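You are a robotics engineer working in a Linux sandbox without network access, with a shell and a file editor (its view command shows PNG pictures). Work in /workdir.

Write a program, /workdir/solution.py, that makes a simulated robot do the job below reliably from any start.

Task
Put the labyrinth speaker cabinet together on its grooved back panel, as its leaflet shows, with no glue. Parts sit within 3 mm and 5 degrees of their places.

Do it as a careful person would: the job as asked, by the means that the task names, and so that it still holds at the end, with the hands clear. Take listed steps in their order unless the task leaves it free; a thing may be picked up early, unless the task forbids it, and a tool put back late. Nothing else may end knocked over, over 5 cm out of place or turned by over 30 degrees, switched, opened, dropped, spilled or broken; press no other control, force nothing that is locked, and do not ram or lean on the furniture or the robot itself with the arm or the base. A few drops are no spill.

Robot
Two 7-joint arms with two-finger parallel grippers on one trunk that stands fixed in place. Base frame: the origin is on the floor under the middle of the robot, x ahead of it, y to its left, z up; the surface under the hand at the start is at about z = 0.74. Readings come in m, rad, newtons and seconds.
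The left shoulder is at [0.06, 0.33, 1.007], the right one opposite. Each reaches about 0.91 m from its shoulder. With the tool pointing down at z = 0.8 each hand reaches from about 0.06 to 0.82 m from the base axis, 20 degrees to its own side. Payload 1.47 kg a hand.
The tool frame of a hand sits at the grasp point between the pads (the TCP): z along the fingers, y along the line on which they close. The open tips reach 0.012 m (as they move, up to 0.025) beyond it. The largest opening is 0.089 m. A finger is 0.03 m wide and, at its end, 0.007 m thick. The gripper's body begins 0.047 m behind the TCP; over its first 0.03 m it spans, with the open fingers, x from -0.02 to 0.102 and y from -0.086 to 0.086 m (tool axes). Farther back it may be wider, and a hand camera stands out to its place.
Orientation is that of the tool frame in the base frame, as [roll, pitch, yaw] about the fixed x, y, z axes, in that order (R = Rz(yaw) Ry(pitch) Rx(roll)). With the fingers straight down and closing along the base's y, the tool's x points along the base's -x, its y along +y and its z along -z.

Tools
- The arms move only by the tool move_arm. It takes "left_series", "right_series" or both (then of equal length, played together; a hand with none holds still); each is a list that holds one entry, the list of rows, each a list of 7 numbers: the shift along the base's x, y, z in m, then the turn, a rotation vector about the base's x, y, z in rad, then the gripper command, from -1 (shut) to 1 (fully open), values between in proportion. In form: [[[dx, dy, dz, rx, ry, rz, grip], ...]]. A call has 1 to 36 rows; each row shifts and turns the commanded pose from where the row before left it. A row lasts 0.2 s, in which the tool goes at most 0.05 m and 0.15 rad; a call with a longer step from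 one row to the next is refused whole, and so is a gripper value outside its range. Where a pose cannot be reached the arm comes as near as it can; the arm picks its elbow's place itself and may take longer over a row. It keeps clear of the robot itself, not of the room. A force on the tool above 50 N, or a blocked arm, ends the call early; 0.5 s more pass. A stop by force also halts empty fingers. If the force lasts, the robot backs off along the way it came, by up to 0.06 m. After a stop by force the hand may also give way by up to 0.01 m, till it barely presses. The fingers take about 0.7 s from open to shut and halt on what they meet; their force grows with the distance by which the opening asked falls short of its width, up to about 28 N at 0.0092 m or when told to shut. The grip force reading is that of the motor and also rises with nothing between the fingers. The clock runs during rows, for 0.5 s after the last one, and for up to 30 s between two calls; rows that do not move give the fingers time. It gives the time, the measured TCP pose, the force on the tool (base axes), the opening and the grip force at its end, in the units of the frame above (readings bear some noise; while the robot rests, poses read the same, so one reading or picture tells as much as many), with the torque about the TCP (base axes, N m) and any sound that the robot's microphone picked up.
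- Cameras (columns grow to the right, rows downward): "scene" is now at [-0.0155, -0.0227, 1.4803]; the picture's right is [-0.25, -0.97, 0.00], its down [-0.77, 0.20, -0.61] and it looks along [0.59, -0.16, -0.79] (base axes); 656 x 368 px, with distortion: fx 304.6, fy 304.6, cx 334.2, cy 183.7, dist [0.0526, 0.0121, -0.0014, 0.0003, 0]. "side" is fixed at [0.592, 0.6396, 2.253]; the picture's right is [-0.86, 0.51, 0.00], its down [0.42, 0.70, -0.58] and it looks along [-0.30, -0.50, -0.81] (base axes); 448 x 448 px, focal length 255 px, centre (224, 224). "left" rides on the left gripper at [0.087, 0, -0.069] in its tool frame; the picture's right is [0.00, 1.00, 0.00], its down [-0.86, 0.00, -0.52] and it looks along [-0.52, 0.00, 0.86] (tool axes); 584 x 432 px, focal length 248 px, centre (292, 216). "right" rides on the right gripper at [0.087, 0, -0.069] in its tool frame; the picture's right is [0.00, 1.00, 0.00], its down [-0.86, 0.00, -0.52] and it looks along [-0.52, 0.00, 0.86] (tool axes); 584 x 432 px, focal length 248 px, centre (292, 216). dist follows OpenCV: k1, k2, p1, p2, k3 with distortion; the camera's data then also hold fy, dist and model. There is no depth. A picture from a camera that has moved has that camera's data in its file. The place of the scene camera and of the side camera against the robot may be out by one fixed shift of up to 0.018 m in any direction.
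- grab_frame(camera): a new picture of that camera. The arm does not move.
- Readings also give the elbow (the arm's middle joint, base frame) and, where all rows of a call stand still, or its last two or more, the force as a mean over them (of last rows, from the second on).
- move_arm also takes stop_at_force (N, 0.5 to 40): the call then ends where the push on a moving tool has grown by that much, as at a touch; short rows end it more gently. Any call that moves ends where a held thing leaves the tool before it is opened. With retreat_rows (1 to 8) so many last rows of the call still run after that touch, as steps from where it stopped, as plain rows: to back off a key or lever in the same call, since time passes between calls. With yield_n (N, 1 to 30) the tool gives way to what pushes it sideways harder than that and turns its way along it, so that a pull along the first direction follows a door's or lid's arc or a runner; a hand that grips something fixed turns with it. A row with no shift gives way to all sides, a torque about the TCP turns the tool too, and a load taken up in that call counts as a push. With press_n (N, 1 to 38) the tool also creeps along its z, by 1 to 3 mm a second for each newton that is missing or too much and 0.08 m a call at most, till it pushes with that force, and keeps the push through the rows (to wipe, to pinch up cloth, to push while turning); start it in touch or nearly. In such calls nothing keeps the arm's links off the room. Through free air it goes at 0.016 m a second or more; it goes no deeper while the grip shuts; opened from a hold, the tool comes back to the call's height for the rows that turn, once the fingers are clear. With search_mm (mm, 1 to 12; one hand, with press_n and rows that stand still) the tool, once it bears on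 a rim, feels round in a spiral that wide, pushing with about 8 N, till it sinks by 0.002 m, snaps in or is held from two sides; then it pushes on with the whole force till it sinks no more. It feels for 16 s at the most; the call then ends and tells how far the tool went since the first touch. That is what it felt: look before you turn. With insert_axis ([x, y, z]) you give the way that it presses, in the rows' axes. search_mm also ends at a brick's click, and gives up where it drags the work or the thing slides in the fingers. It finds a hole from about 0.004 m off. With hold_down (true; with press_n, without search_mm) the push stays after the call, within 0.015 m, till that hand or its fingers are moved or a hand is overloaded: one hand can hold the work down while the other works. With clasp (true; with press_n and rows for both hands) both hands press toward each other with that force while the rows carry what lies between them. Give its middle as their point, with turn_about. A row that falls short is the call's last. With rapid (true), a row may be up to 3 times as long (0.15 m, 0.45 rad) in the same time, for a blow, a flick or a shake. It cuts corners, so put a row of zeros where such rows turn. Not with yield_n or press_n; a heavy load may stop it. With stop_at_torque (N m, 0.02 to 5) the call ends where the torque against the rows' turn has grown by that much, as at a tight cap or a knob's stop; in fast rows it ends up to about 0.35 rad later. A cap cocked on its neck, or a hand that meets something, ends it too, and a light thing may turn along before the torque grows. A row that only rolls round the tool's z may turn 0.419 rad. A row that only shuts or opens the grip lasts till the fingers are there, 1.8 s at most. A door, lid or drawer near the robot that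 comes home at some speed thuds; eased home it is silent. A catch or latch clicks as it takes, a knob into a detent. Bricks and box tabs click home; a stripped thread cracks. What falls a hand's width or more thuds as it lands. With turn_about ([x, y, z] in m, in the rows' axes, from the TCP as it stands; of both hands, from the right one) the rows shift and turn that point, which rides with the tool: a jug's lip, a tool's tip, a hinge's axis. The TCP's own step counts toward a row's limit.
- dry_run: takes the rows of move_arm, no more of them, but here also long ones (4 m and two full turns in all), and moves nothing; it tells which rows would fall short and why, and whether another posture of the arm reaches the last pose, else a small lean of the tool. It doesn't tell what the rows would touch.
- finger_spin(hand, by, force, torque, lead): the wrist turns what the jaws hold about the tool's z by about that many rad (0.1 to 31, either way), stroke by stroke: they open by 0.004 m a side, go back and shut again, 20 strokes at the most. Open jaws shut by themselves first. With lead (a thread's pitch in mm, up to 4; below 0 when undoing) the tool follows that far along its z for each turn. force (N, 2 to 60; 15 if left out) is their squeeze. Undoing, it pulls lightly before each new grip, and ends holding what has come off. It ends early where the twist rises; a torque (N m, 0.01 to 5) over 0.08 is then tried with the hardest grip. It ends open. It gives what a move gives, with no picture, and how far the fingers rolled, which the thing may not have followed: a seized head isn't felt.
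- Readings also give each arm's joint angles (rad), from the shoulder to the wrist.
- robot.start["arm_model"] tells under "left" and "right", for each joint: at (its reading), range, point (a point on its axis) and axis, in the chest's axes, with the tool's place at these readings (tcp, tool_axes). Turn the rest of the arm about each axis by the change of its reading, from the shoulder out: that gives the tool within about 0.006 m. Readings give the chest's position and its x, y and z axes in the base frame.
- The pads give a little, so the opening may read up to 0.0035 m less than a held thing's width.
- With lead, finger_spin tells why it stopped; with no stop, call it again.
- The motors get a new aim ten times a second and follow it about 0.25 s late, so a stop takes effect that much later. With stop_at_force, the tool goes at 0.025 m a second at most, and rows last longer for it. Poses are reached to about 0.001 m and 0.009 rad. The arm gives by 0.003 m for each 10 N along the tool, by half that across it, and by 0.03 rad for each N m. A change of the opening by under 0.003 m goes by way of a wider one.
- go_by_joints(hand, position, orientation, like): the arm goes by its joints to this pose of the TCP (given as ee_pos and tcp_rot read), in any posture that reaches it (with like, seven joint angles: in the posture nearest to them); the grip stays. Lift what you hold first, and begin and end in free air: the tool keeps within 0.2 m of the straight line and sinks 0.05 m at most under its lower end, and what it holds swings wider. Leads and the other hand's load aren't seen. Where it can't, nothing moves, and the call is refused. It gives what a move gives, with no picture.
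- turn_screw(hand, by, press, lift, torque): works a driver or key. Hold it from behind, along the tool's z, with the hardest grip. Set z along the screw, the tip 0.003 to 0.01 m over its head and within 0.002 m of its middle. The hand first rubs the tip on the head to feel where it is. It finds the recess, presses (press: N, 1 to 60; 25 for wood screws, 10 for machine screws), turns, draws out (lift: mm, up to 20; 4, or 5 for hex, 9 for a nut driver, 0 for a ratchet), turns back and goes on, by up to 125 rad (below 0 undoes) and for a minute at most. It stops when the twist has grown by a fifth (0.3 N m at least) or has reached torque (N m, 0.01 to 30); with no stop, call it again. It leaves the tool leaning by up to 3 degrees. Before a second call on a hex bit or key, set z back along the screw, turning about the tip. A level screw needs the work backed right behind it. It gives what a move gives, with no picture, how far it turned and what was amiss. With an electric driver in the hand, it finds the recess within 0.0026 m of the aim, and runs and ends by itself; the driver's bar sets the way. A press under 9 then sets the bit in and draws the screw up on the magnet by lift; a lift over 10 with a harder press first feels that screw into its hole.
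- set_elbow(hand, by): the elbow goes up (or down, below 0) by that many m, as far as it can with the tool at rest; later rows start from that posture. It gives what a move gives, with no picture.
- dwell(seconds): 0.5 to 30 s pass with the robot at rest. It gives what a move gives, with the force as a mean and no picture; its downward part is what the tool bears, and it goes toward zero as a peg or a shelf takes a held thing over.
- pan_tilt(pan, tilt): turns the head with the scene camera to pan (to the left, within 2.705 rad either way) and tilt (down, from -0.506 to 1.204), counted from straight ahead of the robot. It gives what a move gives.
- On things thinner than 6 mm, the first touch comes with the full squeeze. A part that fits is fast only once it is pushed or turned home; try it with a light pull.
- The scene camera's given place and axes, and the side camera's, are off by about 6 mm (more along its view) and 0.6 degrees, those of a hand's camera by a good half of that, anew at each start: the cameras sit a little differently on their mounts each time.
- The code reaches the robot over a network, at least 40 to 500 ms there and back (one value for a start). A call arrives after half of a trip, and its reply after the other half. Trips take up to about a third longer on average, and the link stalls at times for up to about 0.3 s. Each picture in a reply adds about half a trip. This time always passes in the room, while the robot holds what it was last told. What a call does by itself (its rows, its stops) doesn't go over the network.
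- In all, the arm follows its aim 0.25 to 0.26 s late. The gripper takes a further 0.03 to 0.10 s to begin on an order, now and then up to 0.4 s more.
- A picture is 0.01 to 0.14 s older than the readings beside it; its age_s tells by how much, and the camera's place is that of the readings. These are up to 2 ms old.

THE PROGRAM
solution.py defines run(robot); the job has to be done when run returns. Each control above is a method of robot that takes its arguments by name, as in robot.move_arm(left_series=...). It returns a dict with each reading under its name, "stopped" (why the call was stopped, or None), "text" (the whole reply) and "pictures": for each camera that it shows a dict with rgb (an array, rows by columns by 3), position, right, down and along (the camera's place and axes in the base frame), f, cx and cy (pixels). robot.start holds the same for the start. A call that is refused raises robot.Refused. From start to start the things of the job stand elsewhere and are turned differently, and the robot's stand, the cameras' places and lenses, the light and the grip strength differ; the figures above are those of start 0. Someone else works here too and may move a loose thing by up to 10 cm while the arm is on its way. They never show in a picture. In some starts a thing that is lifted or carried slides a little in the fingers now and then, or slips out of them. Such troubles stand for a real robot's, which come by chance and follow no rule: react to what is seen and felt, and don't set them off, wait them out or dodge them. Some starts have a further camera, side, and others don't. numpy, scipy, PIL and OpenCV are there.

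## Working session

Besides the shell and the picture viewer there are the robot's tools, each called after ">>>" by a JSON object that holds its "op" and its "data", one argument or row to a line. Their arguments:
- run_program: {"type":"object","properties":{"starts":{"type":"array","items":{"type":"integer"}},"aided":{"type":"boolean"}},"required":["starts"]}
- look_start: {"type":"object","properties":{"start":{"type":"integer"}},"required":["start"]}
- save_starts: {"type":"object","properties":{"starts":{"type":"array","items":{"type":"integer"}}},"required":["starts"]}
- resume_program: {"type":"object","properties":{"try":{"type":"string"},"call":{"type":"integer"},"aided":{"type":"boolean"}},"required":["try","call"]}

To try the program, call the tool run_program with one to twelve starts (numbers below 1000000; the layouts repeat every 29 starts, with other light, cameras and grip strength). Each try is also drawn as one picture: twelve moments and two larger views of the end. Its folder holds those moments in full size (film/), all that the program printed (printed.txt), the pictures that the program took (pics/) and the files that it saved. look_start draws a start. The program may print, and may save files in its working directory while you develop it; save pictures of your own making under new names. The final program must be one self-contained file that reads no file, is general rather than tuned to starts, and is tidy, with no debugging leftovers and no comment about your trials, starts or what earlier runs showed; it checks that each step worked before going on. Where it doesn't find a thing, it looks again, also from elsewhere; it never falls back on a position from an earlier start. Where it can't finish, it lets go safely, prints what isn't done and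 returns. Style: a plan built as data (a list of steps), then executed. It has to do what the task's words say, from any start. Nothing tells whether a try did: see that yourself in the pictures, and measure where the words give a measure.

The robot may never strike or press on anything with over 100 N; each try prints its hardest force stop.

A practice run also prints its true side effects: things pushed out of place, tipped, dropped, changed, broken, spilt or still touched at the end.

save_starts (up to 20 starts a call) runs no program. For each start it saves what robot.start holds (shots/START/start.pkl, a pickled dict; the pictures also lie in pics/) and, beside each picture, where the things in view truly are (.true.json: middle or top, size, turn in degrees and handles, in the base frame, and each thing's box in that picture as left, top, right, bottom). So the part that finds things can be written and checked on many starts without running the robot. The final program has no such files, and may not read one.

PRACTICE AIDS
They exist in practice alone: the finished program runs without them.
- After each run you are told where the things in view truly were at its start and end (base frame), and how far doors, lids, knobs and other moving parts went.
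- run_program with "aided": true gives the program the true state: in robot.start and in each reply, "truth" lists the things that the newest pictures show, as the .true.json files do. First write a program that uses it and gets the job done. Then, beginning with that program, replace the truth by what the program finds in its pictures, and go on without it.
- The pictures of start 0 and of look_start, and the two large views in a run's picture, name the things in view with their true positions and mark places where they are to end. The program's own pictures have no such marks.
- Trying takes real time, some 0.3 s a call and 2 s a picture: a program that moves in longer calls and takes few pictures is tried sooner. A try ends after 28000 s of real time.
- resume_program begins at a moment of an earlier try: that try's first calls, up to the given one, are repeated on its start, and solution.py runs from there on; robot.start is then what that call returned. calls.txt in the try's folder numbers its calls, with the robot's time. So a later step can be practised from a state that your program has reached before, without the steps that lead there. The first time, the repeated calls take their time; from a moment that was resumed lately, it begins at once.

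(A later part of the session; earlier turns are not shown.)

```bash
cd /workdir; cat src/c_vision.py src/d_search.py
```

```text
# ---------------------------------------------------------------- cameras and edge fitting

CAMERA_MOUNT = pose((0.0867, 0, -0.0693), axes=spin((0, -31.12 * DEG, 0)) @ spin(UP * np.pi / 2))


def finger_reach(opening):
    """How far the fingertips stand beyond the tool point."""
    return 0.0242 - (opening / 2 - 0.005) ** 2 / 0.125


def gripper_boxes(opening):
    """The gripper as (pose, half size) boxes in the tool frame."""
    half, tip = opening / 2 / MM, finger_reach(opening) / MM
    spans = [((-23, 23), (-52, 52), (-75, -47)), ((-48, 33), (-52, 52), (-170, -75)),
             ((60, 102), (-18, 18), (-100, -72))]
    for side in (1, -1):
        for width, thickness, back, front in ((15, 7, 9, 0), (15, 12, 40, 9), (14, 20, 50, 40), (10, 48, 90, 50)):
            spans.append(((-width, width), (side * half, side * (half + thickness)), (tip - back, tip - front)))
    return [(pose(np.mean(s, axis=1) * MM), np.ptp(s, axis=1) * MM / 2) for s in spans]


def first_hit(eye, rays, T, half):
    """The multiple of each ray at which it enters a box, or infinity."""
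    start = apply(inverse(T), eye)
    step = rays @ T[:3, :3]
    step[np.abs(step) < 1e-9] = 1e-9
    a, b = (-half - start) / step, (half - start) / step
    enter, leave = np.minimum(a, b).max(-1), np.maximum(a, b).min(-1)
    return np.where((enter < leave) & (leave > 0), enter, np.inf)


def blocked(eye, points, boxes):
    """Tells for each point whether a box lies between it and the eye."""
    nearest = np.min([first_hit(eye, points - eye, T, half) for T, half in boxes], axis=0)
    return nearest < 1 - 1.5 * MM / np.linalg.norm(points - eye, axis=1)


class View:
    """A picture of a hand's camera, with the state of both hands when it was taken."""

    def __init__(self, arm, picture, arms):
        self.arm = arm
        self.image = np.asarray(picture['rgb'], np.float32)
        self.shade = np.log(cv2.GaussianBlur(self.image, (0, 0), 0.7) + 6)
        self.warmth = self.shade[..., 0] - self.shade[..., 2]
        self.focal = picture['f']
        self.centre = np.array([picture['cx'], picture['cy']]) - 0.5
        self.tools = {a.name: a.T.copy() for a in arms}
        given = np.stack([picture['right'], picture['down'], picture['along']], 1)
        self.tools[arm.name][:3, :3] = spin(turn_of(given)) @ CAMERA_MOUNT[:3, :3].T
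        self.hands = [(self.tools[a.name] @ T, half + 1.5 * MM)
                      for a in arms for T, half in gripper_boxes(a.opening)
                      if a is not arm or T[0, 3] < 0.05]

    @property
    def camera(self):
        return self.tools[self.arm.name] @ self.arm.mount

    def project(self, points):
        q = apply(inverse(self.camera), points)
        return q[..., :2] / np.maximum(q[..., 2:], 1e-3) * self.focal + self.centre

    def in_frame(self, pixels, margin=4):
        return ((pixels[..., 0] > margin) & (pixels[..., 0] < self.image.shape[1] - 1 - margin)
                & (pixels[..., 1] > margin) & (pixels[..., 1] < self.image.shape[0] - 55))

    def sample(self, pixels, image=None):
        pixels = pixels.astype(np.float32)
        return cv2.remap(self.image if image is None else image, pixels[..., 0], pixels[..., 1],
                         cv2.INTER_CUBIC, borderMode=cv2.BORDER_REPLICATE)

    def visible_edges(self, body, others):
        """The body's edge samples that show: body points, pixels, normals and brightness flags."""
        T = body.where(self.tools)
        eye = self.camera[:3, 3]
        rows = body.shape.edges(apply(inverse(T), eye))
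        points, first, second = apply(T, rows[:, :3]), rows[:, 6:9] @ T[:3, :3].T, rows[:, 9:12] @ T[:3, :3].T
        pixels = self.project(points)
        along = unit(self.project(points + rows[:, 3:6] @ T[:3, :3].T * 1e-4) - pixels)
        normals = np.stack([along[:, 1], -along[:, 0]], 1)
        sight = eye - points
        scale = self.focal / (sight ** 2).sum(1)
        widths = [(face * sight).sum(1) * scale * rows[:, column]
                  for face, column in ((first, 12), (second, 13))]
        sliver = ((widths[0] > 0.6) & (widths[0] < 2.5)) | ((widths[1] > 0.6) & (widths[1] < 2.5))
        keep = (np.maximum(*widths) > 2.5) & ~sliver & self.in_frame(pixels)
        keep &= (widths[0] > 0) | (rows[:, 14] == 0)
        boxes = self.hands + [(b.where(self.tools), b.shape.half + 0.5 * MM) for b in others if b is not body]
        keep[keep] = ~blocked(eye, points[keep], boxes)
        return rows[keep, :3], pixels[keep], normals[keep], rows[keep, 14] > 0

    def edge_profiles(self, pixels, normals, bright, reach):
        """Edge strength across each edge sample, at the returned offsets in pixels."""
        step = 0.25 if reach < 3 else 0.5
        offsets = np.arange(-reach - 2, reach + 2.01, step)
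        line = pixels[:, None] + normals[:, None] * offsets[None, :, None]
        along = np.stack([-normals[:, 1], normals[:, 0]], 1)[:, None]
        colours = sum(self.sample(line + along * k) for k in (-1, 0, 1)) / 3
        slope = gaussian_filter1d(colours, 0.65 / step, axis=1, order=1) / step
        strength = np.sqrt((slope ** 2).mean(2))
        strength[bright[:, None] & (slope[..., :2].mean(2) < 0)] = 0
        level = colours.mean(2).mean(1, keepdims=True)
        return offsets, strength / (1.5 + 0.02 * level)

    def find_edges(self, pixels, normals, bright, reach):
        """For each edge sample, the offset of the best edge within reach, and whether there is one."""
        offsets, strength = self.edge_profiles(pixels, normals, bright, reach)
        left, middle, right = strength[:, :-2], strength[:, 1:-1], strength[:, 2:]
        peak = (middle >= left) & (middle > right) & (middle > 1) & (np.abs(offsets[1:-1]) <= reach)
        merit = peak * np.sqrt(middle) * np.exp(-0.5 * (offsets[1:-1] / reach) ** 2)
        pick = np.arange(len(merit)), merit.argmax(1)
        a, b, c = left[pick], middle[pick], right[pick]
        fine = 0.5 * (a - c) / np.minimum(a - 2 * b + c, -1e-6) * (offsets[1] - offsets[0])
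        return offsets[1:-1][pick[1]] + fine, merit[pick] > 0


@dataclass
class Fit:
    """Of count edge samples, the share that lies on an edge, and the same weighed by how well."""
    count: int
    support: float = 0.0
    merit: float = 0.0


ON_TABLE = np.array([0.01, 0.01, 1e-6, 1e-6, 1e-6, 0.1])
IN_HAND = np.array([0.002, 0.0002, 0.0001, 0.003, 0.04, 0.003])
SEATED = np.array([0.0004, 0.0004, 0.0001, 0.004, 0.004, 0.004])
MOUTH_PLAY = np.array([0.001, 0.002, 1e-6, 1e-6, 1e-6, 0.003])
FREE = np.array([0.004, 0.004, 0.004, 0.06, 0.06, 0.06])
MOUNT_PLAY = np.array([0.004, 0.004, 0.006, 0.007, 0.007, 0.007])


def fit(body, views, others, play=ON_TABLE, reaches=(6, 4, 3, 2, 1.5, 1.5), calibrate=()):
    """Moves the body with all that it carries till its edges lie on those in the pictures. Its
    play is given in its carrier's axes. The cameras of the arms in calibrate are adjusted too."""
    start = body.T.copy()
    pieces = [body] + [other for other in others if other.carrier is body]
    size = 6 + 6 * len(calibrate)
    prior = np.diag(np.concatenate([play] + [MOUNT_PLAY] * len(calibrate)) ** -2.0)
    axes = np.kron(np.eye(2), start[:3, :3])
    prior[:6, :6] = axes.T @ prior[:6, :6] @ axes
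    for reach in reaches:
        slopes, misses, total = [], [], 0
        for view, piece in [(v, p) for v in views for p in pieces]:
            points, pixels, normals, bright = view.visible_edges(piece, others)
            total += len(points)
            if not len(points):
                continue
            offsets, found = view.find_edges(pixels, normals, bright, reach)
            points, normals = points[found] if piece is body else apply(piece.T, points[found]), normals[found]
            relative = inverse(view.camera) @ body.where(view.tools)
            q = apply(relative, points)
            pull = np.c_[normals, -(normals * q[:, :2]).sum(1) / q[:, 2]] * view.focal / q[:, 2:]
            local = pull @ relative[:3, :3]
            slope = np.zeros((len(points), size))
            slope[:, :6] = np.c_[local, np.cross(points, local)]
            if view.arm in calibrate:
                first = 6 + 6 * calibrate.index(view.arm)
                slope[:, first:first + 6] = -np.c_[pull, np.cross(q, pull)]
            slopes.append(slope)
            misses.append(offsets[found])
        if sum(map(len, misses)) < 6:
            return Fit(total)
        slope, miss = np.vstack(slopes), np.concatenate(misses)
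        moved = [inverse(start) @ body.T] + [inverse(CAMERA_MOUNT) @ arm.mount for arm in calibrate]
        moved = np.concatenate([np.r_[T[:3, 3], turn_of(T)] for T in moved])
        step = np.zeros(size)
        for scale in np.geomspace(reach / 2, max(reach / 6, 0.3), 6):
            weight = 1 / (1 + ((miss - slope @ step) / scale) ** 2)
            normal = slope.T @ (slope * weight[:, None]) + prior
            step = np.linalg.solve(normal, slope.T @ (miss * weight) - prior @ moved)
        body.T = body.T @ twist(step[:6])
        for i, arm in enumerate(calibrate):
            arm.mount = arm.mount @ twist(step[6 + 6 * i:12 + 6 * i])
    miss = np.abs(miss - slope @ step)
    return Fit(total, np.sum(miss < 0.8) / total, np.sum(np.exp(-2 * miss ** 2)) / total)


# ---------------------------------------------------------------- searching for things

DIRECTIONS = 12
BENCH = np.array([[0.24, -0.60], [0.96, 0.52]])


class Sight:
    """What a view shows that the known bodies do not account for."""

    def __init__(self, view, known):
        self.view, self.camera = view, view.camera
        height, width = view.warmth.shape
        pixels = grid(np.arange(height), np.arange(width))[:, ::-1].reshape(height, width, 2)
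        self.rays = np.dstack([(pixels - view.centre) / view.focal, np.ones((height, width))]) @ self.camera[:3, :3].T
        self.hidden = ~view.in_frame(pixels) | np.isfinite(self.render(view.hands))
        self.depth = self.render([(b.where(view.tools), b.shape.half + 1.5 * MM) for b in known])
        self.covered = np.isfinite(self.depth)
        self.depth[self.hidden] = 0
        warmth = view.warmth - view.arm.cast
        self.tint = WOOD * (warmth > 0.22) + BLUE * (warmth < -0.3)
        self.distance = self.edge_distances(known)

    def render(self, boxes):
        depth = np.full(self.rays.shape[:2], np.inf)
        for T, half in boxes:
            corners = self.view.project(apply(T, grid(*[(-1, 1)] * 3) * half))
            (x0, y0), (x1, y1) = np.clip([corners.min(0), corners.max(0) + 2], 0, depth.shape[::-1]).astype(int)
            window = np.s_[y0:y1, x0:x1]
            depth[window] = np.minimum(depth[window], first_hit(self.camera[:3, 3], self.rays[window], T, half))
        return depth

    def edge_distances(self, known):
        """For each direction, every pixel's distance to the nearest unexplained edge of that direction."""
        layers = np.dstack([self.view.shade.mean(2), 1.5 * self.view.warmth])
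        slopes = [cv2.Sobel(layers, cv2.CV_32F, *order) * 500 for order in ((1, 0), (0, 1))]
        stronger = np.argmax(slopes[0] ** 2 + slopes[1] ** 2, axis=2)[..., None]
        dx, dy = [np.take_along_axis(s, stronger, 2)[..., 0] for s in slopes]
        edges = cv2.Canny(dx.astype(np.int16), dy.astype(np.int16), 100, 200, L2gradient=True) > 0
        explained = np.zeros(edges.shape, np.uint8)
        for body in known:
            _, pixels, normals, _ = self.view.visible_edges(body, known)
            along = normals[:, ::-1] * (2.5, -2.5)
            cv2.polylines(explained, np.round(np.stack([pixels - along, pixels + along], 1)).astype(np.int32), False, 1, 3)
        edges &= (explained == 0) & ~self.hidden
        angle = np.arctan2(dx, -dy)
        off = [np.abs(wrap(angle - np.pi * k / DIRECTIONS, np.pi)) > 16 * DEG for k in range(DIRECTIONS)]
        return np.array([cv2.distanceTransform((o | ~edges).astype(np.uint8), cv2.DIST_L2, 3) for o in off])

    def locate(self, points):
        """Pixel indices of points in the camera's frame, and whether the points would show."""
        pixels = points[..., :2] / np.maximum(points[..., 2:], 1e-3) * self.view.focal + self.view.centre
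        column, row = np.moveaxis(np.clip(pixels + 0.5, 0, np.array(self.depth.shape[::-1]) - 1).astype(int), -1, 0)
        return row, column, (points[..., 2] > 0.02) & (points[..., 2] < self.depth[row, column] + 4 * MM)

    def colour_votes(self, shape, poses):
        """For each pose, the shares of the body that show its colour anew, its colour at all, and another one."""
        relative = inverse(self.camera) @ poses
        row, column, shows = self.locate(shape.core @ relative[:, :3, :3].swapaxes(1, 2) + relative[:, None, :3, 3])
        right = self.tint[row, column] == shape.tint
        return np.array([shows & right & ~self.covered[row, column], shows & right, shows & ~right]).mean(2)

    def edge_votes(self, shape, poses, blur):
        """For each pose, by how much the edges that are found outweigh those that are missing."""
        rows = shape.rows[np.linspace(0, len(shape.rows) - 1, 120).astype(int)]
        relative = inverse(self.camera) @ poses
        turn, shift = relative[:, :3, :3].swapaxes(1, 2), relative[:, None, :3, 3]
        points, tangents = rows[:, :3] @ turn + shift, rows[:, 3:6] @ turn
        facing = np.minimum(((rows[:, 6:9] @ turn) * points).sum(2), ((rows[:, 9:12] @ turn) * points).sum(2)) < 0
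        row, column, shows = self.locate(points)
        heading = tangents[..., :2] * points[..., 2:] - points[..., :2] * tangents[..., 2:]
        direction = np.round(np.arctan2(heading[..., 1], heading[..., 0]) / np.pi * DIRECTIONS).astype(int)
        miss = self.distance[direction % DIRECTIONS, row, column] / (0.7 + blur * self.view.focal / np.abs(points[..., 2]))
        return ((np.exp(-0.5 * miss ** 2) - 0.3) * (shows & facing)).mean(1)


def rate(shape, poses, sights, blur):
    total = np.zeros(len(poses))
    for sight in sights:
        new, _, wrong = sight.colour_votes(shape, poses)
        total += sight.edge_votes(shape, poses, blur) + 0.2 * new - 0.5 * wrong
    return total


def in_batches(function, poses):
    return np.concatenate([function(poses[i:i + 4000]) for i in range(0, len(poses), 4000)] or [[]])


def scatter(shape, axes, height, sights, step, area=BENCH):
    """The poses on a grid, turned every way about the vertical, at which the colours fit the shape."""
    places = grid(np.arange(*area[:, 0], step), np.arange(*area[:, 1], step), [height])
    radius = np.linalg.norm(shape.half[:2])
    seen, refuted = np.zeros((2, len(places)), bool)
    for sight in sights:
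        row, column, shows = sight.locate(apply(inverse(sight.camera), places))
        right = cv2.dilate((sight.tint == shape.tint).astype(np.uint8), np.ones((9, 9)))[row, column] > 0
        seen |= shows & right
        refuted |= shows & ~right
    places = places[seen & ~refuted]
    yaws = np.linspace(0, 2 * np.pi, 2 * int(np.pi * radius / step + 6), endpoint=False)
    poses = np.tile(np.eye(4), (len(places), len(yaws), 1, 1))
    poses[..., :3, :3] = spin(np.outer(yaws, UP)) @ axes
    poses[..., :3, 3] = places[:, None]
    return coloured(shape, poses.reshape(-1, 4, 4), sights)


def coloured(shape, poses, sights):
    def fits(batch):
        _, right, wrong = sum(sight.colour_votes(shape, batch) for sight in sights)
        return (right > 0.3) & (wrong < 0.3 * right)

    return poses[in_batches(fits, poses) > 0]


class Terrain:
    """The heights of the table and of what is known to stand on it."""
    cell = 2.5 * MM

    def __init__(self, bodies):
        self.size = (np.ptp(BENCH, axis=0) / self.cell).astype(int)
        eye = np.r_[BENCH.mean(0), 1e3]
        rays = grid(*map(np.arange, self.size), [0]) * self.cell + np.r_[BENCH[0], TABLE] - eye
        hits = np.min([np.ones(len(rays))] + [first_hit(eye, rays, b.where(), b.shape.half) for b in bodies], axis=0)
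        self.heights = (eye[2] + hits * rays[:, 2]).reshape(self.size)

    def lowered(self, shape, axes, places):
        """The poses at which a shape that is turned so comes to touch, when lowered at the places."""
        points = shape.skin @ axes.T
        points = points[(np.abs(shape.skin) > shape.half - 1e-6) @ np.ones(3) > 1 - (len(points) < 400)]
        index = np.clip((places[:, None] + points[:, :2] - BENCH[0]) / self.cell + 0.5, 0, self.size - 1).astype(int)
        poses = np.tile(pose(axes=axes), (len(places), 1, 1))
        poses[:, :3, 3] = np.c_[places, (self.heights[index[..., 0], index[..., 1]] - points[:, 2]).max(1)]
        return poses


def strew(shape, terrain, sights, step, area, leaning):
    """The poses in which a fallen part might lie, flat on a face or leaning, and where its colour shows."""
    places = grid(np.arange(*area[:, 0], step), np.arange(*area[:, 1], step))
    if leaning:
        attitudes = Rotation.random(500, 0).as_matrix()
    else:
        yaws = np.linspace(0, np.pi, int(np.pi * shape.half.max() / step + 6), endpoint=False)
        attitudes = [spin(UP * yaw) @ spin(face * np.pi / 2) for yaw in yaws for face in AXES]
    found = []
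    for axes in attitudes:
        poses = terrain.lowered(shape, axes, places)
        low = poses[:, 2, 3] - terrain.lowered(DOT, AXES, places)[:, 2, 3] < 0.075
        propped = poses[:, 2, 3] > TABLE + shape.depth_below(axes) + 3 * MM
        found.append(coloured(shape, poses[low & (propped | (not leaning))], sights))
    return np.concatenate(found)


def distinct(shape, poses, scores, count, apart):
    """The best poses that lie apart from each other."""
    order, chosen = np.argsort(-scores)[:5000], []
    corners = shape.corners @ poses[order, :3, :3].swapaxes(1, 2) + poses[order, None, :3, 3]
    while len(order) and len(chosen) < count:
        chosen.append(order[0])
        away = np.linalg.norm(corners - corners[0], axis=2).max(1) > apart
        order, corners = order[away], corners[away]
    return poses[chosen], scores[chosen]


def climb(shape, poses, sights, step, freedom=(1, 1, 0, 0, 0, 1), count=40):
    """Improves the best poses by ever smaller random changes, and returns them with their scores."""
    random = np.random.default_rng(0)
    scores = in_batches(lambda batch: rate(shape, batch, sights, step * 0.7), poses)
    poses, scores = distinct(shape, poses, scores, count, 2 * step)
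    for size in np.geomspace(step * 0.6, 0.7 * MM, 7) if len(poses) else ():
        change = random.normal(size=(len(poses), 30, 6)) * size * freedom
        change[:, 0] = 0
        trials = np.repeat(poses[:, None], 30, axis=1)
        trials[..., :3, :3] = spin(change[..., 3:].reshape(-1, 3) / shape.half.max()).reshape(-1, 30, 3, 3) @ trials[..., :3, :3]
        trials[..., :3, 3] += change[..., :3]
        rated = rate(shape, trials.reshape(-1, 4, 4), sights, max(size, MM)).reshape(-1, 30)
        poses, scores = trials[np.arange(len(poses)), rated.argmax(1)], rated.max(1)
    return distinct(shape, poses, scores, count, 4 * MM)
```

```bash
cd /workdir; cat src/e_arm.py src/f_plan.py
```

```text
# ---------------------------------------------------------------- arms

WIDEST = 0.089


class Arm:
    """One arm. T is the measured pose of its tool and aim the pose that it was last sent to."""

    def __init__(self, robot, name, report):
        self.robot, self.name, self.report = robot, name, report
        self.side = 1 if name == 'left' else -1
        self.shoulder = np.array([0.06, 0.33 * self.side, 1.007])
        self.parking = pose((0.5, 0.6 * self.side, 1.03), axes=tool_axes(150 * DEG * self.side))
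        self.mount = CAMERA_MOUNT.copy()
        self.cast = 0.0
        self.read(robot.start)
        self.aim = self.T.copy()
        self.grip = WIDEST
        self.load = self.grasp = None

    def read(self, reply):
        def get(key):
            return np.array(reply[f'{self.name}_{key}'], float)

        self.T = pose(get('ee_pos'), axes=Rotation.from_euler('xyz', get('tcp_rot')).as_matrix())
        self.force = get('mean force' if f'{self.name}_mean force' in reply else 'contact_force')
        self.torque = get('torque')
        self.opening = float(get('gripper_width'))
        self.joints = get('joint angles')

    def where(self, tools=None):
        return self.T if tools is None else tools[self.name]

    def wrist_offset(self, T):
        return T[..., :3, 3] - 0.247 * T[..., :3, 2] - self.shoulder

    def bearing(self, T):
        offset = self.wrist_offset(T)
        return np.arctan2(offset[..., 1], offset[..., 0])

    def wrist_angle(self, T):
        """Roughly the last joint's angle at this pose."""
        return wrap(self.side * (heading_of(T) - self.bearing(T)) - np.pi + 0.1)

    def spare_reach(self, T):
        """How far the arm is from being stretched at this pose."""
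        offset = self.wrist_offset(T)
        along = (offset * T[..., :3, 2]).sum(-1)
        across = np.sqrt(np.maximum((offset ** 2).sum(-1) - along ** 2, 0))
        return 0.649 - np.hypot(along, across - 0.076)

    def strain(self, T):
        """How awkward these tool poses are for the arm; infinite where it cannot take them."""
        spare, wrist = self.spare_reach(T), np.abs(self.wrist_angle(T))
        lean = np.arccos(np.clip(-T[..., 2, 2], -1, 1))
        cost = 40 * np.maximum(0.06 - spare, 0) + 3 * np.maximum(wrist - 2.1, 0) + 2 * lean ** 2
        near = np.hypot(*np.moveaxis(self.wrist_offset(T), -1, 0)[:2]) < 0.2
        return np.where((spare < 0.006) | (wrist > 2.65) | (lean > 66 * DEG) | near, np.inf, cost)

    def within_reach(self, T, spare=0.005):
        inward = -unit(self.wrist_offset(T) * (1, 1, 0))
        for _ in range(150):
            if self.spare_reach(T) >= spare:
                break
            T = shifted(T, inward * 2 * MM)
        return T

    def rows(self, poses):
        grip = float(np.clip(2 * self.grip / WIDEST - 1, -1, 1))
        rows = [[float(v) for v in np.concatenate(gap(a, b))] + [grip] for a, b in zip([self.aim] + poses, poses)]
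        return {f'{self.name}_series': [rows]}

    def can_follow(self, poses):
        poses = poses[::-1][::len(poses) // 36 + 1][::-1]
        return 'fall short' not in self.robot.dry_run(**self.rows(poses))['text']

    def send(self, poses, still=2, **options):
        """Leads the tool through the poses, a row each. Returns why it stopped, or None."""
        path = [self.aim]
        for T in poses:
            shift, turn = gap(path[-1], T)
            count = int(max(np.linalg.norm(shift) / 0.049, np.linalg.norm(turn) / 0.149)) + 1
            path += [pose(T[:3, 3] - shift * s, axes=spin(-turn * s) @ T[:3, :3]) for s in np.arange(count)[::-1] / count]
        path = path[1:] + path[-1:] * still
        for first in range(0, len(path), 36):
            batch = path[first:first + 36]
            stop = self.take(self.robot.move_arm(**self.rows(batch), **options), batch[-1], 'press_n' in options)
            if stop:
                return stop
        return None

    def take(self, reply, goal, pressed=False):
        """Takes in the reply to a move. Returns why the tool stopped short of its goal, or None."""
        self.report(reply)
        shift, turn = gap(self.T, goal)
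        astray = not pressed and (np.linalg.norm(shift) > 8 * MM or np.linalg.norm(turn) > 0.05)
        stop = reply['stopped'] or ('fell short' if astray else None)
        there = np.linalg.norm(shift) < 1.5 * MM and np.linalg.norm(turn) < 0.015
        self.aim = goal if there and not stop and not pressed else self.T.copy()
        if self.load and ('left the tool' in str(stop) or self.opening < max(self.grasp.width - 5 * MM, 1.5 * MM)):
            raise Astray('has left the fingers', self.let_go())
        return stop

    def let_go(self):
        part, self.load = self.load, None
        part.pass_to(None)
        return part

    def line(self, start, goal, speed=0.04, laps=0):
        heading, lean = heading_of(start), lean_of(start)
        turn, bend = wrap(heading_of(goal) - heading) + 2 * np.pi * laps, lean_of(goal) - lean
        shift = goal[:3, 3] - start[:3, 3]
        steps = max(np.linalg.norm(shift) / speed, (abs(turn) + np.linalg.norm(bend)) / min(0.14, 6 * speed))
        count = int(np.ceil(steps - 1e-3))
        return [pose(start[:3, 3] + shift * s, axes=tool_axes(heading + turn * s, lean + bend * s))
                for s in np.arange(1, count + 1) / max(count, 1)]

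    def swing(self, start, goal):
        """The path to a pose, turning the way round that the wrist allows."""
        now = self.joints[6] + wrap(self.wrist_angle(start) - self.joints[6])
        turn = wrap(heading_of(goal) - heading_of(start)) - self.bearing(goal) + self.bearing(start)
        laps = np.round((self.wrist_angle(goal) - now - self.side * turn) / (2 * np.pi))
        return self.line(start, goal, laps=self.side * laps)

    def move(self, goal, speed=0.02, **options):
        return self.send(self.line(self.aim, goal, speed), **options)

    def feel(self, goal, force):
        """Goes slowly towards a pose, and tells whether something stopped it on the way."""
        return self.move(goal, 0.004, still=1, stop_at_force=force) is not None

    def settle(self, goal, tolerance=0.6 * MM, lever=0.05, tries=4):
        """Corrects the tool's pose by its readings till it is within the tolerance."""
        self.move(goal, 0.008, still=1, stop_at_force=6)
        for _ in range(tries):
            shift, turn = gap(self.T, goal)
            if max(np.linalg.norm(shift), lever * np.linalg.norm(turn)) < tolerance:
                break
            self.aim = pose(goal[:3, 3] - 0.8 * shift, axes=spin(-0.8 * turn) @ goal[:3, :3])
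            self.send([goal], still=1)

    def at_ease(self):
        """Whether the elbow is up and a little out, so that all joints have room."""
        return -0.5 < self.joints[2] < 1.0

    def fly(self, goal):
        """Goes by the joints, through free air, into an easy posture at the pose or else on the way there."""
        ahead = pose((0.55, 0.25 * self.side, 1.0), axes=DOWNWARD)
        ahead[:3, :3] = tool_axes(heading_of(goal) + self.bearing(ahead) - self.bearing(goal))
        for T in (goal, ahead, self.parking):
            posture = [-self.side * self.bearing(T) - 0.3, 0.6, 0.4, 1.7, -0.2, 1.2, self.wrist_angle(T)]
            try:
                return self.take(self.robot.go_by_joints(
                    hand=self.name, position=T[:3, 3].tolist(), like=[float(angle) for angle in posture],
                    orientation=Rotation.from_matrix(T[:3, :3]).as_euler('xyz').tolist()), T)
            except self.robot.Refused:
                continue
        return None

    def set_grip(self, opening):
        self.grip = opening
        return self.send([], still=3)


# ---------------------------------------------------------------- choosing grasps

@dataclass(frozen=True, eq=False)
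class Grasp:
    """The tool's pose T on a part. Only a fitting grasp serves to put the part in its place."""
    T: np.ndarray
    width: float
    opening: float
    cost: float
    fitting: bool
    square: bool


def pinches(shape, closing, approach, anchors, depth, pitches, spare, cost=0.0, fitting=False, width=None):
    """Grasps whose fingers enter at the anchors (mm) and reach so deep, pitched about the pads."""
    width = width or 2 * shape.half[closing]
    found = []
    for anchor in np.array(anchors) * MM:
        pads = anchor + np.array(approach) * depth * MM / 2
        for pitch, flip in grid(pitches, (1, -1)):
            z, y = spin(AXES[closing] * pitch * DEG) @ approach, AXES[closing] * flip
            T = pose(pads + z * (depth * MM / 2 - finger_reach(width)), axes=np.stack([np.cross(y, z), y, z], 1))
            body = gripper_points(width)[gripper_points(width)[:, 2] < -0.04]
            if box_distance(apply(T, body), np.eye(4), shape.half).min() > 5 * MM:
                off_centre = np.linalg.norm(np.cross(anchor, approach))
                found.append(Grasp(T, width, width + spare * MM, cost + abs(pitch) / 60 + 15 * off_centre,
                                   fitting, pitch == 0))
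    return found


@lru_cache(None)
def gripper_points(opening):
    """Points on the gripper and the wrist, in the tool frame."""
    clouds = []
    for T, half in gripper_boxes(opening) + [(pose((0, 0, -0.24)), np.array([0.055, 0.055, 0.07]))]:
        spacing = 8 * MM if T[2, 3] > -0.03 else 16 * MM if T[2, 3] > -0.1 else 32 * MM
        clouds.append(apply(T, box_skin(half, spacing)))
    return np.vstack(clouds)


def board_grasps(shape):
    x, y, z = shape.half / MM
    along = [s for s in (0, 12, -12, 26, -26, 45, -45) if abs(s) < x - 12]
    grasps = pinches(shape, 1, -UP, [(s, 0, z) for s in along], 25, (0, 15, -15, 30, -30), 18, fitting=True)
    grasps += pinches(shape, 1, -AXES[0], [(x, 0, 0)], 25, (0, 30, -30), 18, cost=1.5)
    flat = [(s, y, 0) for s in (0, 28, -28)]
    for depth, pitches, cost in ((2 * y - 1.5, (0,), 1), (2 * y - 4, (0,), 2), (2 * y - 6.5, (20, -20), 3)):
        grasps += pinches(shape, 2, -AXES[1], flat, depth, pitches, 16, cost)
    if shape is LONG_WALL:
        grasps += pinches(shape, 1, UP, [(s, 0, -z) for s in along[::2]], 25, (0, 30, -30), 18, cost=1)
    return grasps


def damper_grasps():
    pitches = (0, 15, -15, 30, -30, 45, -45, 60, -60)
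    return (pinches(DAMPER, 1, -UP, [(0, 0, 23)], 30, pitches, 16, fitting=True)
            + pinches(DAMPER, 1, -AXES[0], [(19.5, 0, 0)], 28, pitches[:7], 16)
            + pinches(DAMPER, 0, -UP, [(0, 0, 23)], 30, pitches, 18))


def dowel_grasps():
    return (pinches(DOWEL, 1, -UP, [(0, 0, 15)], 12, (0, 12, -12, 24, -24), 16, fitting=True)
            + pinches(DOWEL, 1, -AXES[0], [(3, 0, 19)], 5, (0,), 14)
            + pinches(DOWEL, 1, -AXES[0], [(3, 0, 0)], 5, (0,), 14, cost=3)
            + pinches(DOWEL, 2, -AXES[0], [(3, 0, 0)], 5, (0,), 14, cost=3))


def baffle_grasps():
    return [grasp for depth, cost in ((22, 0), (15, 0.5), (10.5, 1))
            for grasp in pinches(BAFFLE, 0, -UP, [(109.35, 0, 6)], depth, (0,), 13, cost, True, 21.3 * MM)]


def turns(*vectors):
    return [pose(axes=spin(np.array(v) * DEG)) for v in vectors]


@dataclass
class Handling:
    """How a kind of part may be held, the turns that leave it alike, and how it may be set down.
    Only the first so many of those turns serve to put it in its place."""
    grasps: list
    symmetries: list
    stances: list
    fitting_turns: int = 8


FLIPS = turns((0, 0, 0), (0, 0, 180), (180, 0, 0), (0, 180, 0))
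HANDLING = {
    DIVIDER: Handling(board_grasps(DIVIDER), FLIPS, FLIPS[:1]),
    SHORT_WALL: Handling(board_grasps(SHORT_WALL), FLIPS, FLIPS[:1]),
    LONG_WALL: Handling(board_grasps(LONG_WALL), FLIPS[:2], FLIPS[:1]),
    DAMPER: Handling(damper_grasps(), [a @ b for a in FLIPS for b in turns((0, 0, 0), (90, 0, 0))],
                     turns((0, 0, 0), (0, 90, 0))),
    DOWEL: Handling(dowel_grasps(), [a @ b for a in turns(*[(0, 0, k) for k in range(0, 180, 30)]) for b in FLIPS],
                    turns((0, 90, 0)), 4),
    BAFFLE: Handling(baffle_grasps(), FLIPS[:1], turns((0, 0, 0), (0, 0, 180))),
}


class Clutter:
    """A map of how deep each point of the table lies within things that are not part of the kit."""
    origin, cell, size = np.array([0.3, -0.7]), 0.005, (170, 260)

    def __init__(self, sights):
        cells = grid(*map(np.arange, self.size), [0]) * self.cell + np.r_[self.origin, TABLE]
        free, seen = np.zeros((2, len(cells)), bool)
        for sight in sights:
            row, column, shows = sight.locate(apply(inverse(sight.camera), cells))
            warmth = cv2.GaussianBlur(sight.view.warmth, (0, 0), 1)[row, column] - sight.view.arm.cast
            usable = ~sight.hidden[row, column]
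            free |= usable & (warmth < 0.06)
            seen |= usable & shows & ~sight.covered[row, column]
        taken = (~free & (seen | (cells[:, 0] > 0.85))).reshape(self.size).astype(np.uint8)
        taken = cv2.morphologyEx(cv2.morphologyEx(taken, cv2.MORPH_OPEN, np.ones((5, 5))), cv2.MORPH_CLOSE, np.ones((7, 7)))
        self.depth = (cv2.distanceTransform(taken, cv2.DIST_L2, 3) - cv2.distanceTransform(1 - taken, cv2.DIST_L2, 3)) * self.cell

    def depth_at(self, points):
        index = np.clip((points[..., :2] - self.origin) / self.cell + 0.5, 0, np.array(self.size) - 1).astype(int)
        return self.depth[index[..., 0], index[..., 1]]

    def cost(self, points):
        """Reaching over clutter costs a little, and much where it is low enough to touch what leans back."""
        depth, height = self.depth_at(points), points[..., 2] - TABLE
        over = np.where(height < 0.26, depth + 0.01, 0).max(-1)
        return 25 * np.maximum(over, 0) + 400 * np.maximum((depth + 0.003 - 0.5 * height).max(-1), 0)


def clearance(points, bodies):
    """For each cloud of points, its distance from the table and the bodies, up to 3 cm."""
    nearest = np.minimum(points[..., 2].min(-1) - TABLE, 0.03)
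    for body in bodies:
        T, half = body.where(), body.shape.half
        near = (np.abs(points - T[:3, 3]) < np.abs(T[:3, :3]) @ half + 0.03).all(-1)
        distance = np.full(near.shape, np.inf)
        distance[near] = box_distance(points[near], T, half)
        nearest = np.minimum(nearest, distance.min(-1))
    return nearest


SET_DOWN_COST, HANDOVER_COST = 7.0, 12.0


class Planner:
    """Finds the cheapest way for the hands to get a part to one of its entries. An entry is a list
    of poses of the part that one hand must be able to pass through."""

    def __init__(self, bench, part, entries):
        self.bench, self.part, self.entries = bench, part, entries
        self.handling = HANDLING[part.shape]
        self.symmetries = np.array(self.handling.symmetries)
        self.obstacles = [body for body in bench.bodies if body is not part]
        self.grasps = list(self.handling.grasps)
        if isinstance(part.carrier, Arm):
            self.grasps.append(replace(part.carrier.grasp, T=inverse(part.T), square=False))
        self.own = np.array([grasp.cost for grasp in self.grasps])
        self.direct = {arm: self.entry_costs(arm) for arm in bench.arms}
        self.value = {arm: self.direct[arm].min((1, 2)) for arm in bench.arms}
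        self.stands = self.meetings = None

    def costs(self, arm, poses, spare=None):
        """The costs of holding the part at the poses, by grasp, pose and symmetry."""
        table = []
        for grasp in self.grasps:
            tools = np.array(poses)[:, None] @ self.symmetries @ grasp.T
            cost = arm.strain(tools)
            cloud = gripper_points(grasp.opening if spare is None else grasp.width + spare)
            shut = gripper_points(grasp.width)
            cloud = np.vstack([cloud, shut[shut[:, 2] > cloud[:, 2].max()]])
            points = apply(tools[np.isfinite(cost)], cloud)
            room = clearance(points, self.obstacles)
            cost[np.isfinite(cost)] += (np.where(room < 0.7 * MM, np.inf, 2 * np.maximum(1 - room / (7 * MM), 0) ** 2)
                                        + self.bench.clutter.cost(points))
            table.append(cost)
        return np.array(table)

    def entry_costs(self, arm):
        costs = np.stack([self.costs(arm, entry, 8 * MM).mean(1) for entry in self.entries], 1)
        costs[[not grasp.fitting for grasp in self.grasps]] = costs[..., self.handling.fitting_turns:] = np.inf
        return costs

    def find_meetings(self, place):
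        """For each hand and grasp, the ways to offer the part: (cost, other grasp, symmetry, pose)."""
        meetings = {arm: [[] for _ in self.grasps] for arm in self.bench.arms}
        for i, given in enumerate(self.grasps):
            boxes = gripper_boxes(given.opening)
            for j, taken in enumerate(self.grasps):
                tools = self.symmetries @ taken.T
                chosen = np.flatnonzero(taken.square & (np.abs(tools[:, :3, 2] @ given.T[:3, 2] + 0.1) < 0.45))
                points = apply(inverse(given.T) @ tools[chosen], gripper_points(taken.opening))
                rooms = np.min([box_distance(points, T, half).min(-1) for T, half in boxes], axis=0)
                for k, room in zip(chosen[rooms > 3 * MM], rooms[rooms > 3 * MM]):
                    for giver, taker in (self.bench.arms, self.bench.arms[::-1]):
                        poses = offers(given.T, tools[k], giver, place)
                        cost = giver.strain(poses @ given.T) + taker.strain(poses @ tools[k]) + max(2 - room / 0.006, 0)
                        meetings[giver][i].append((cost.min(), j, k, poses[cost.argmin()]))
        return meetings

    def allow_regrasps(self, handovers):
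        """Lowers the value of each grasp by what setting the part down or handing it over can gain."""
        arms = self.bench.arms
        if self.stands is None:
            self.stands = self.bench.free_stands(self.part)
            self.standing = {arm: self.costs(arm, self.stands) for arm in arms}
        if handovers and self.meetings is None:
            self.meetings = self.find_meetings(np.r_[self.stands[0][:2, 3], 0.92])
        for _ in range(3):
            self.onward = SET_DOWN_COST + np.min([(self.standing[arm].min(2) + (self.own + self.value[arm])[:, None])
                                                  [:len(self.handling.grasps)].min(0) for arm in arms], axis=0)
            for arm in arms:
                self.value[arm] = np.minimum(self.value[arm], (self.standing[arm].min(2) + self.onward).min(1))
                for i in range(len(self.grasps)) if self.meetings else ():
                    self.value[arm][i] = min(self.value[arm][i], self.best_meeting(arm, i)[0])

    def best_meeting(self, arm, i):
        value = self.value[self.bench.other(arm)]
        options = [(cost + HANDOVER_COST + self.own[j] + value[j], j, k, T) for cost, j, k, T in self.meetings[arm][i]]
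        return min(options, key=lambda option: option[0], default=(np.inf,))

    def widen_until(self, total):
        for limit, handovers in ((SET_DOWN_COST + 3, False), (SET_DOWN_COST + HANDOVER_COST + 3, True)):
            if total() > limit:
                self.allow_regrasps(handovers)
        if not np.isfinite(total()):
            raise Trouble('cannot be held in any useful way', self.part)

    def choose_pick(self):
        """The hand, the grasp and the symmetry with which to pick the part up."""
        arms = self.bench.arms
        costs = np.array([self.costs(arm, [self.part.where()])[:, 0] for arm in arms])
        for a, arm in enumerate(arms):
            tools = self.part.where() @ self.symmetries @ np.array([grasp.T for grasp in self.grasps])[:, None]
            costs[a] += self.bench.bad_luck(arm, tools)

        def totals():
            return costs + np.array([self.own + self.value[arm] for arm in arms])[..., None]

        self.widen_until(lambda: totals().min())
        a, i, k = np.unravel_index(totals().argmin(), costs.shape)
        return arms[a], self.grasps[i], self.symmetries[k]

    def choose_move(self):
        """What the hand that holds the part does next, as the name of a move and its arguments."""
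        arm = self.part.carrier
        direct = self.direct[arm][-1]
        self.widen_until(lambda: self.value[arm][-1] - 4)
        if direct.min() <= self.value[arm][-1]:
            entry, k = np.unravel_index(direct.argmin(), direct.shape)
            return 'enter', self.symmetries[k], entry
        costs = self.standing[arm][-1] + self.onward[:, None]
        if self.meetings is None or costs.min() <= self.best_meeting(arm, -1)[0]:
            stand, k = np.unravel_index(costs.argmin(), costs.shape)
            return 'set down', self.symmetries[k], self.stands[stand]
        _, j, k, T = self.best_meeting(arm, -1)
        return 'hand over', self.symmetries[k], (self.grasps[j], T @ self.symmetries[k])


def offers(given, taken, giver, place):
    """Poses of a part at which two hands with these grasps lean alike, each from its own side."""
    down, across = unit(given[:3, 2] + taken[:3, 2]), unit(given[:3, 2] - taken[:3, 2])
    own = np.stack([across, down, np.cross(across, down)], 1)
    poses = []
    for yaw in (0, 0.5, -0.5):
        pointing = spin(UP * yaw) @ (0, -giver.side, 0)
        axes = np.stack([pointing, -UP, np.cross(pointing, -UP)], 1) @ own.T
        poses.append(pose(place - axes @ (given[:3, 3] + taken[:3, 3]) / 2, axes=axes))
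    return np.array(poses)
```

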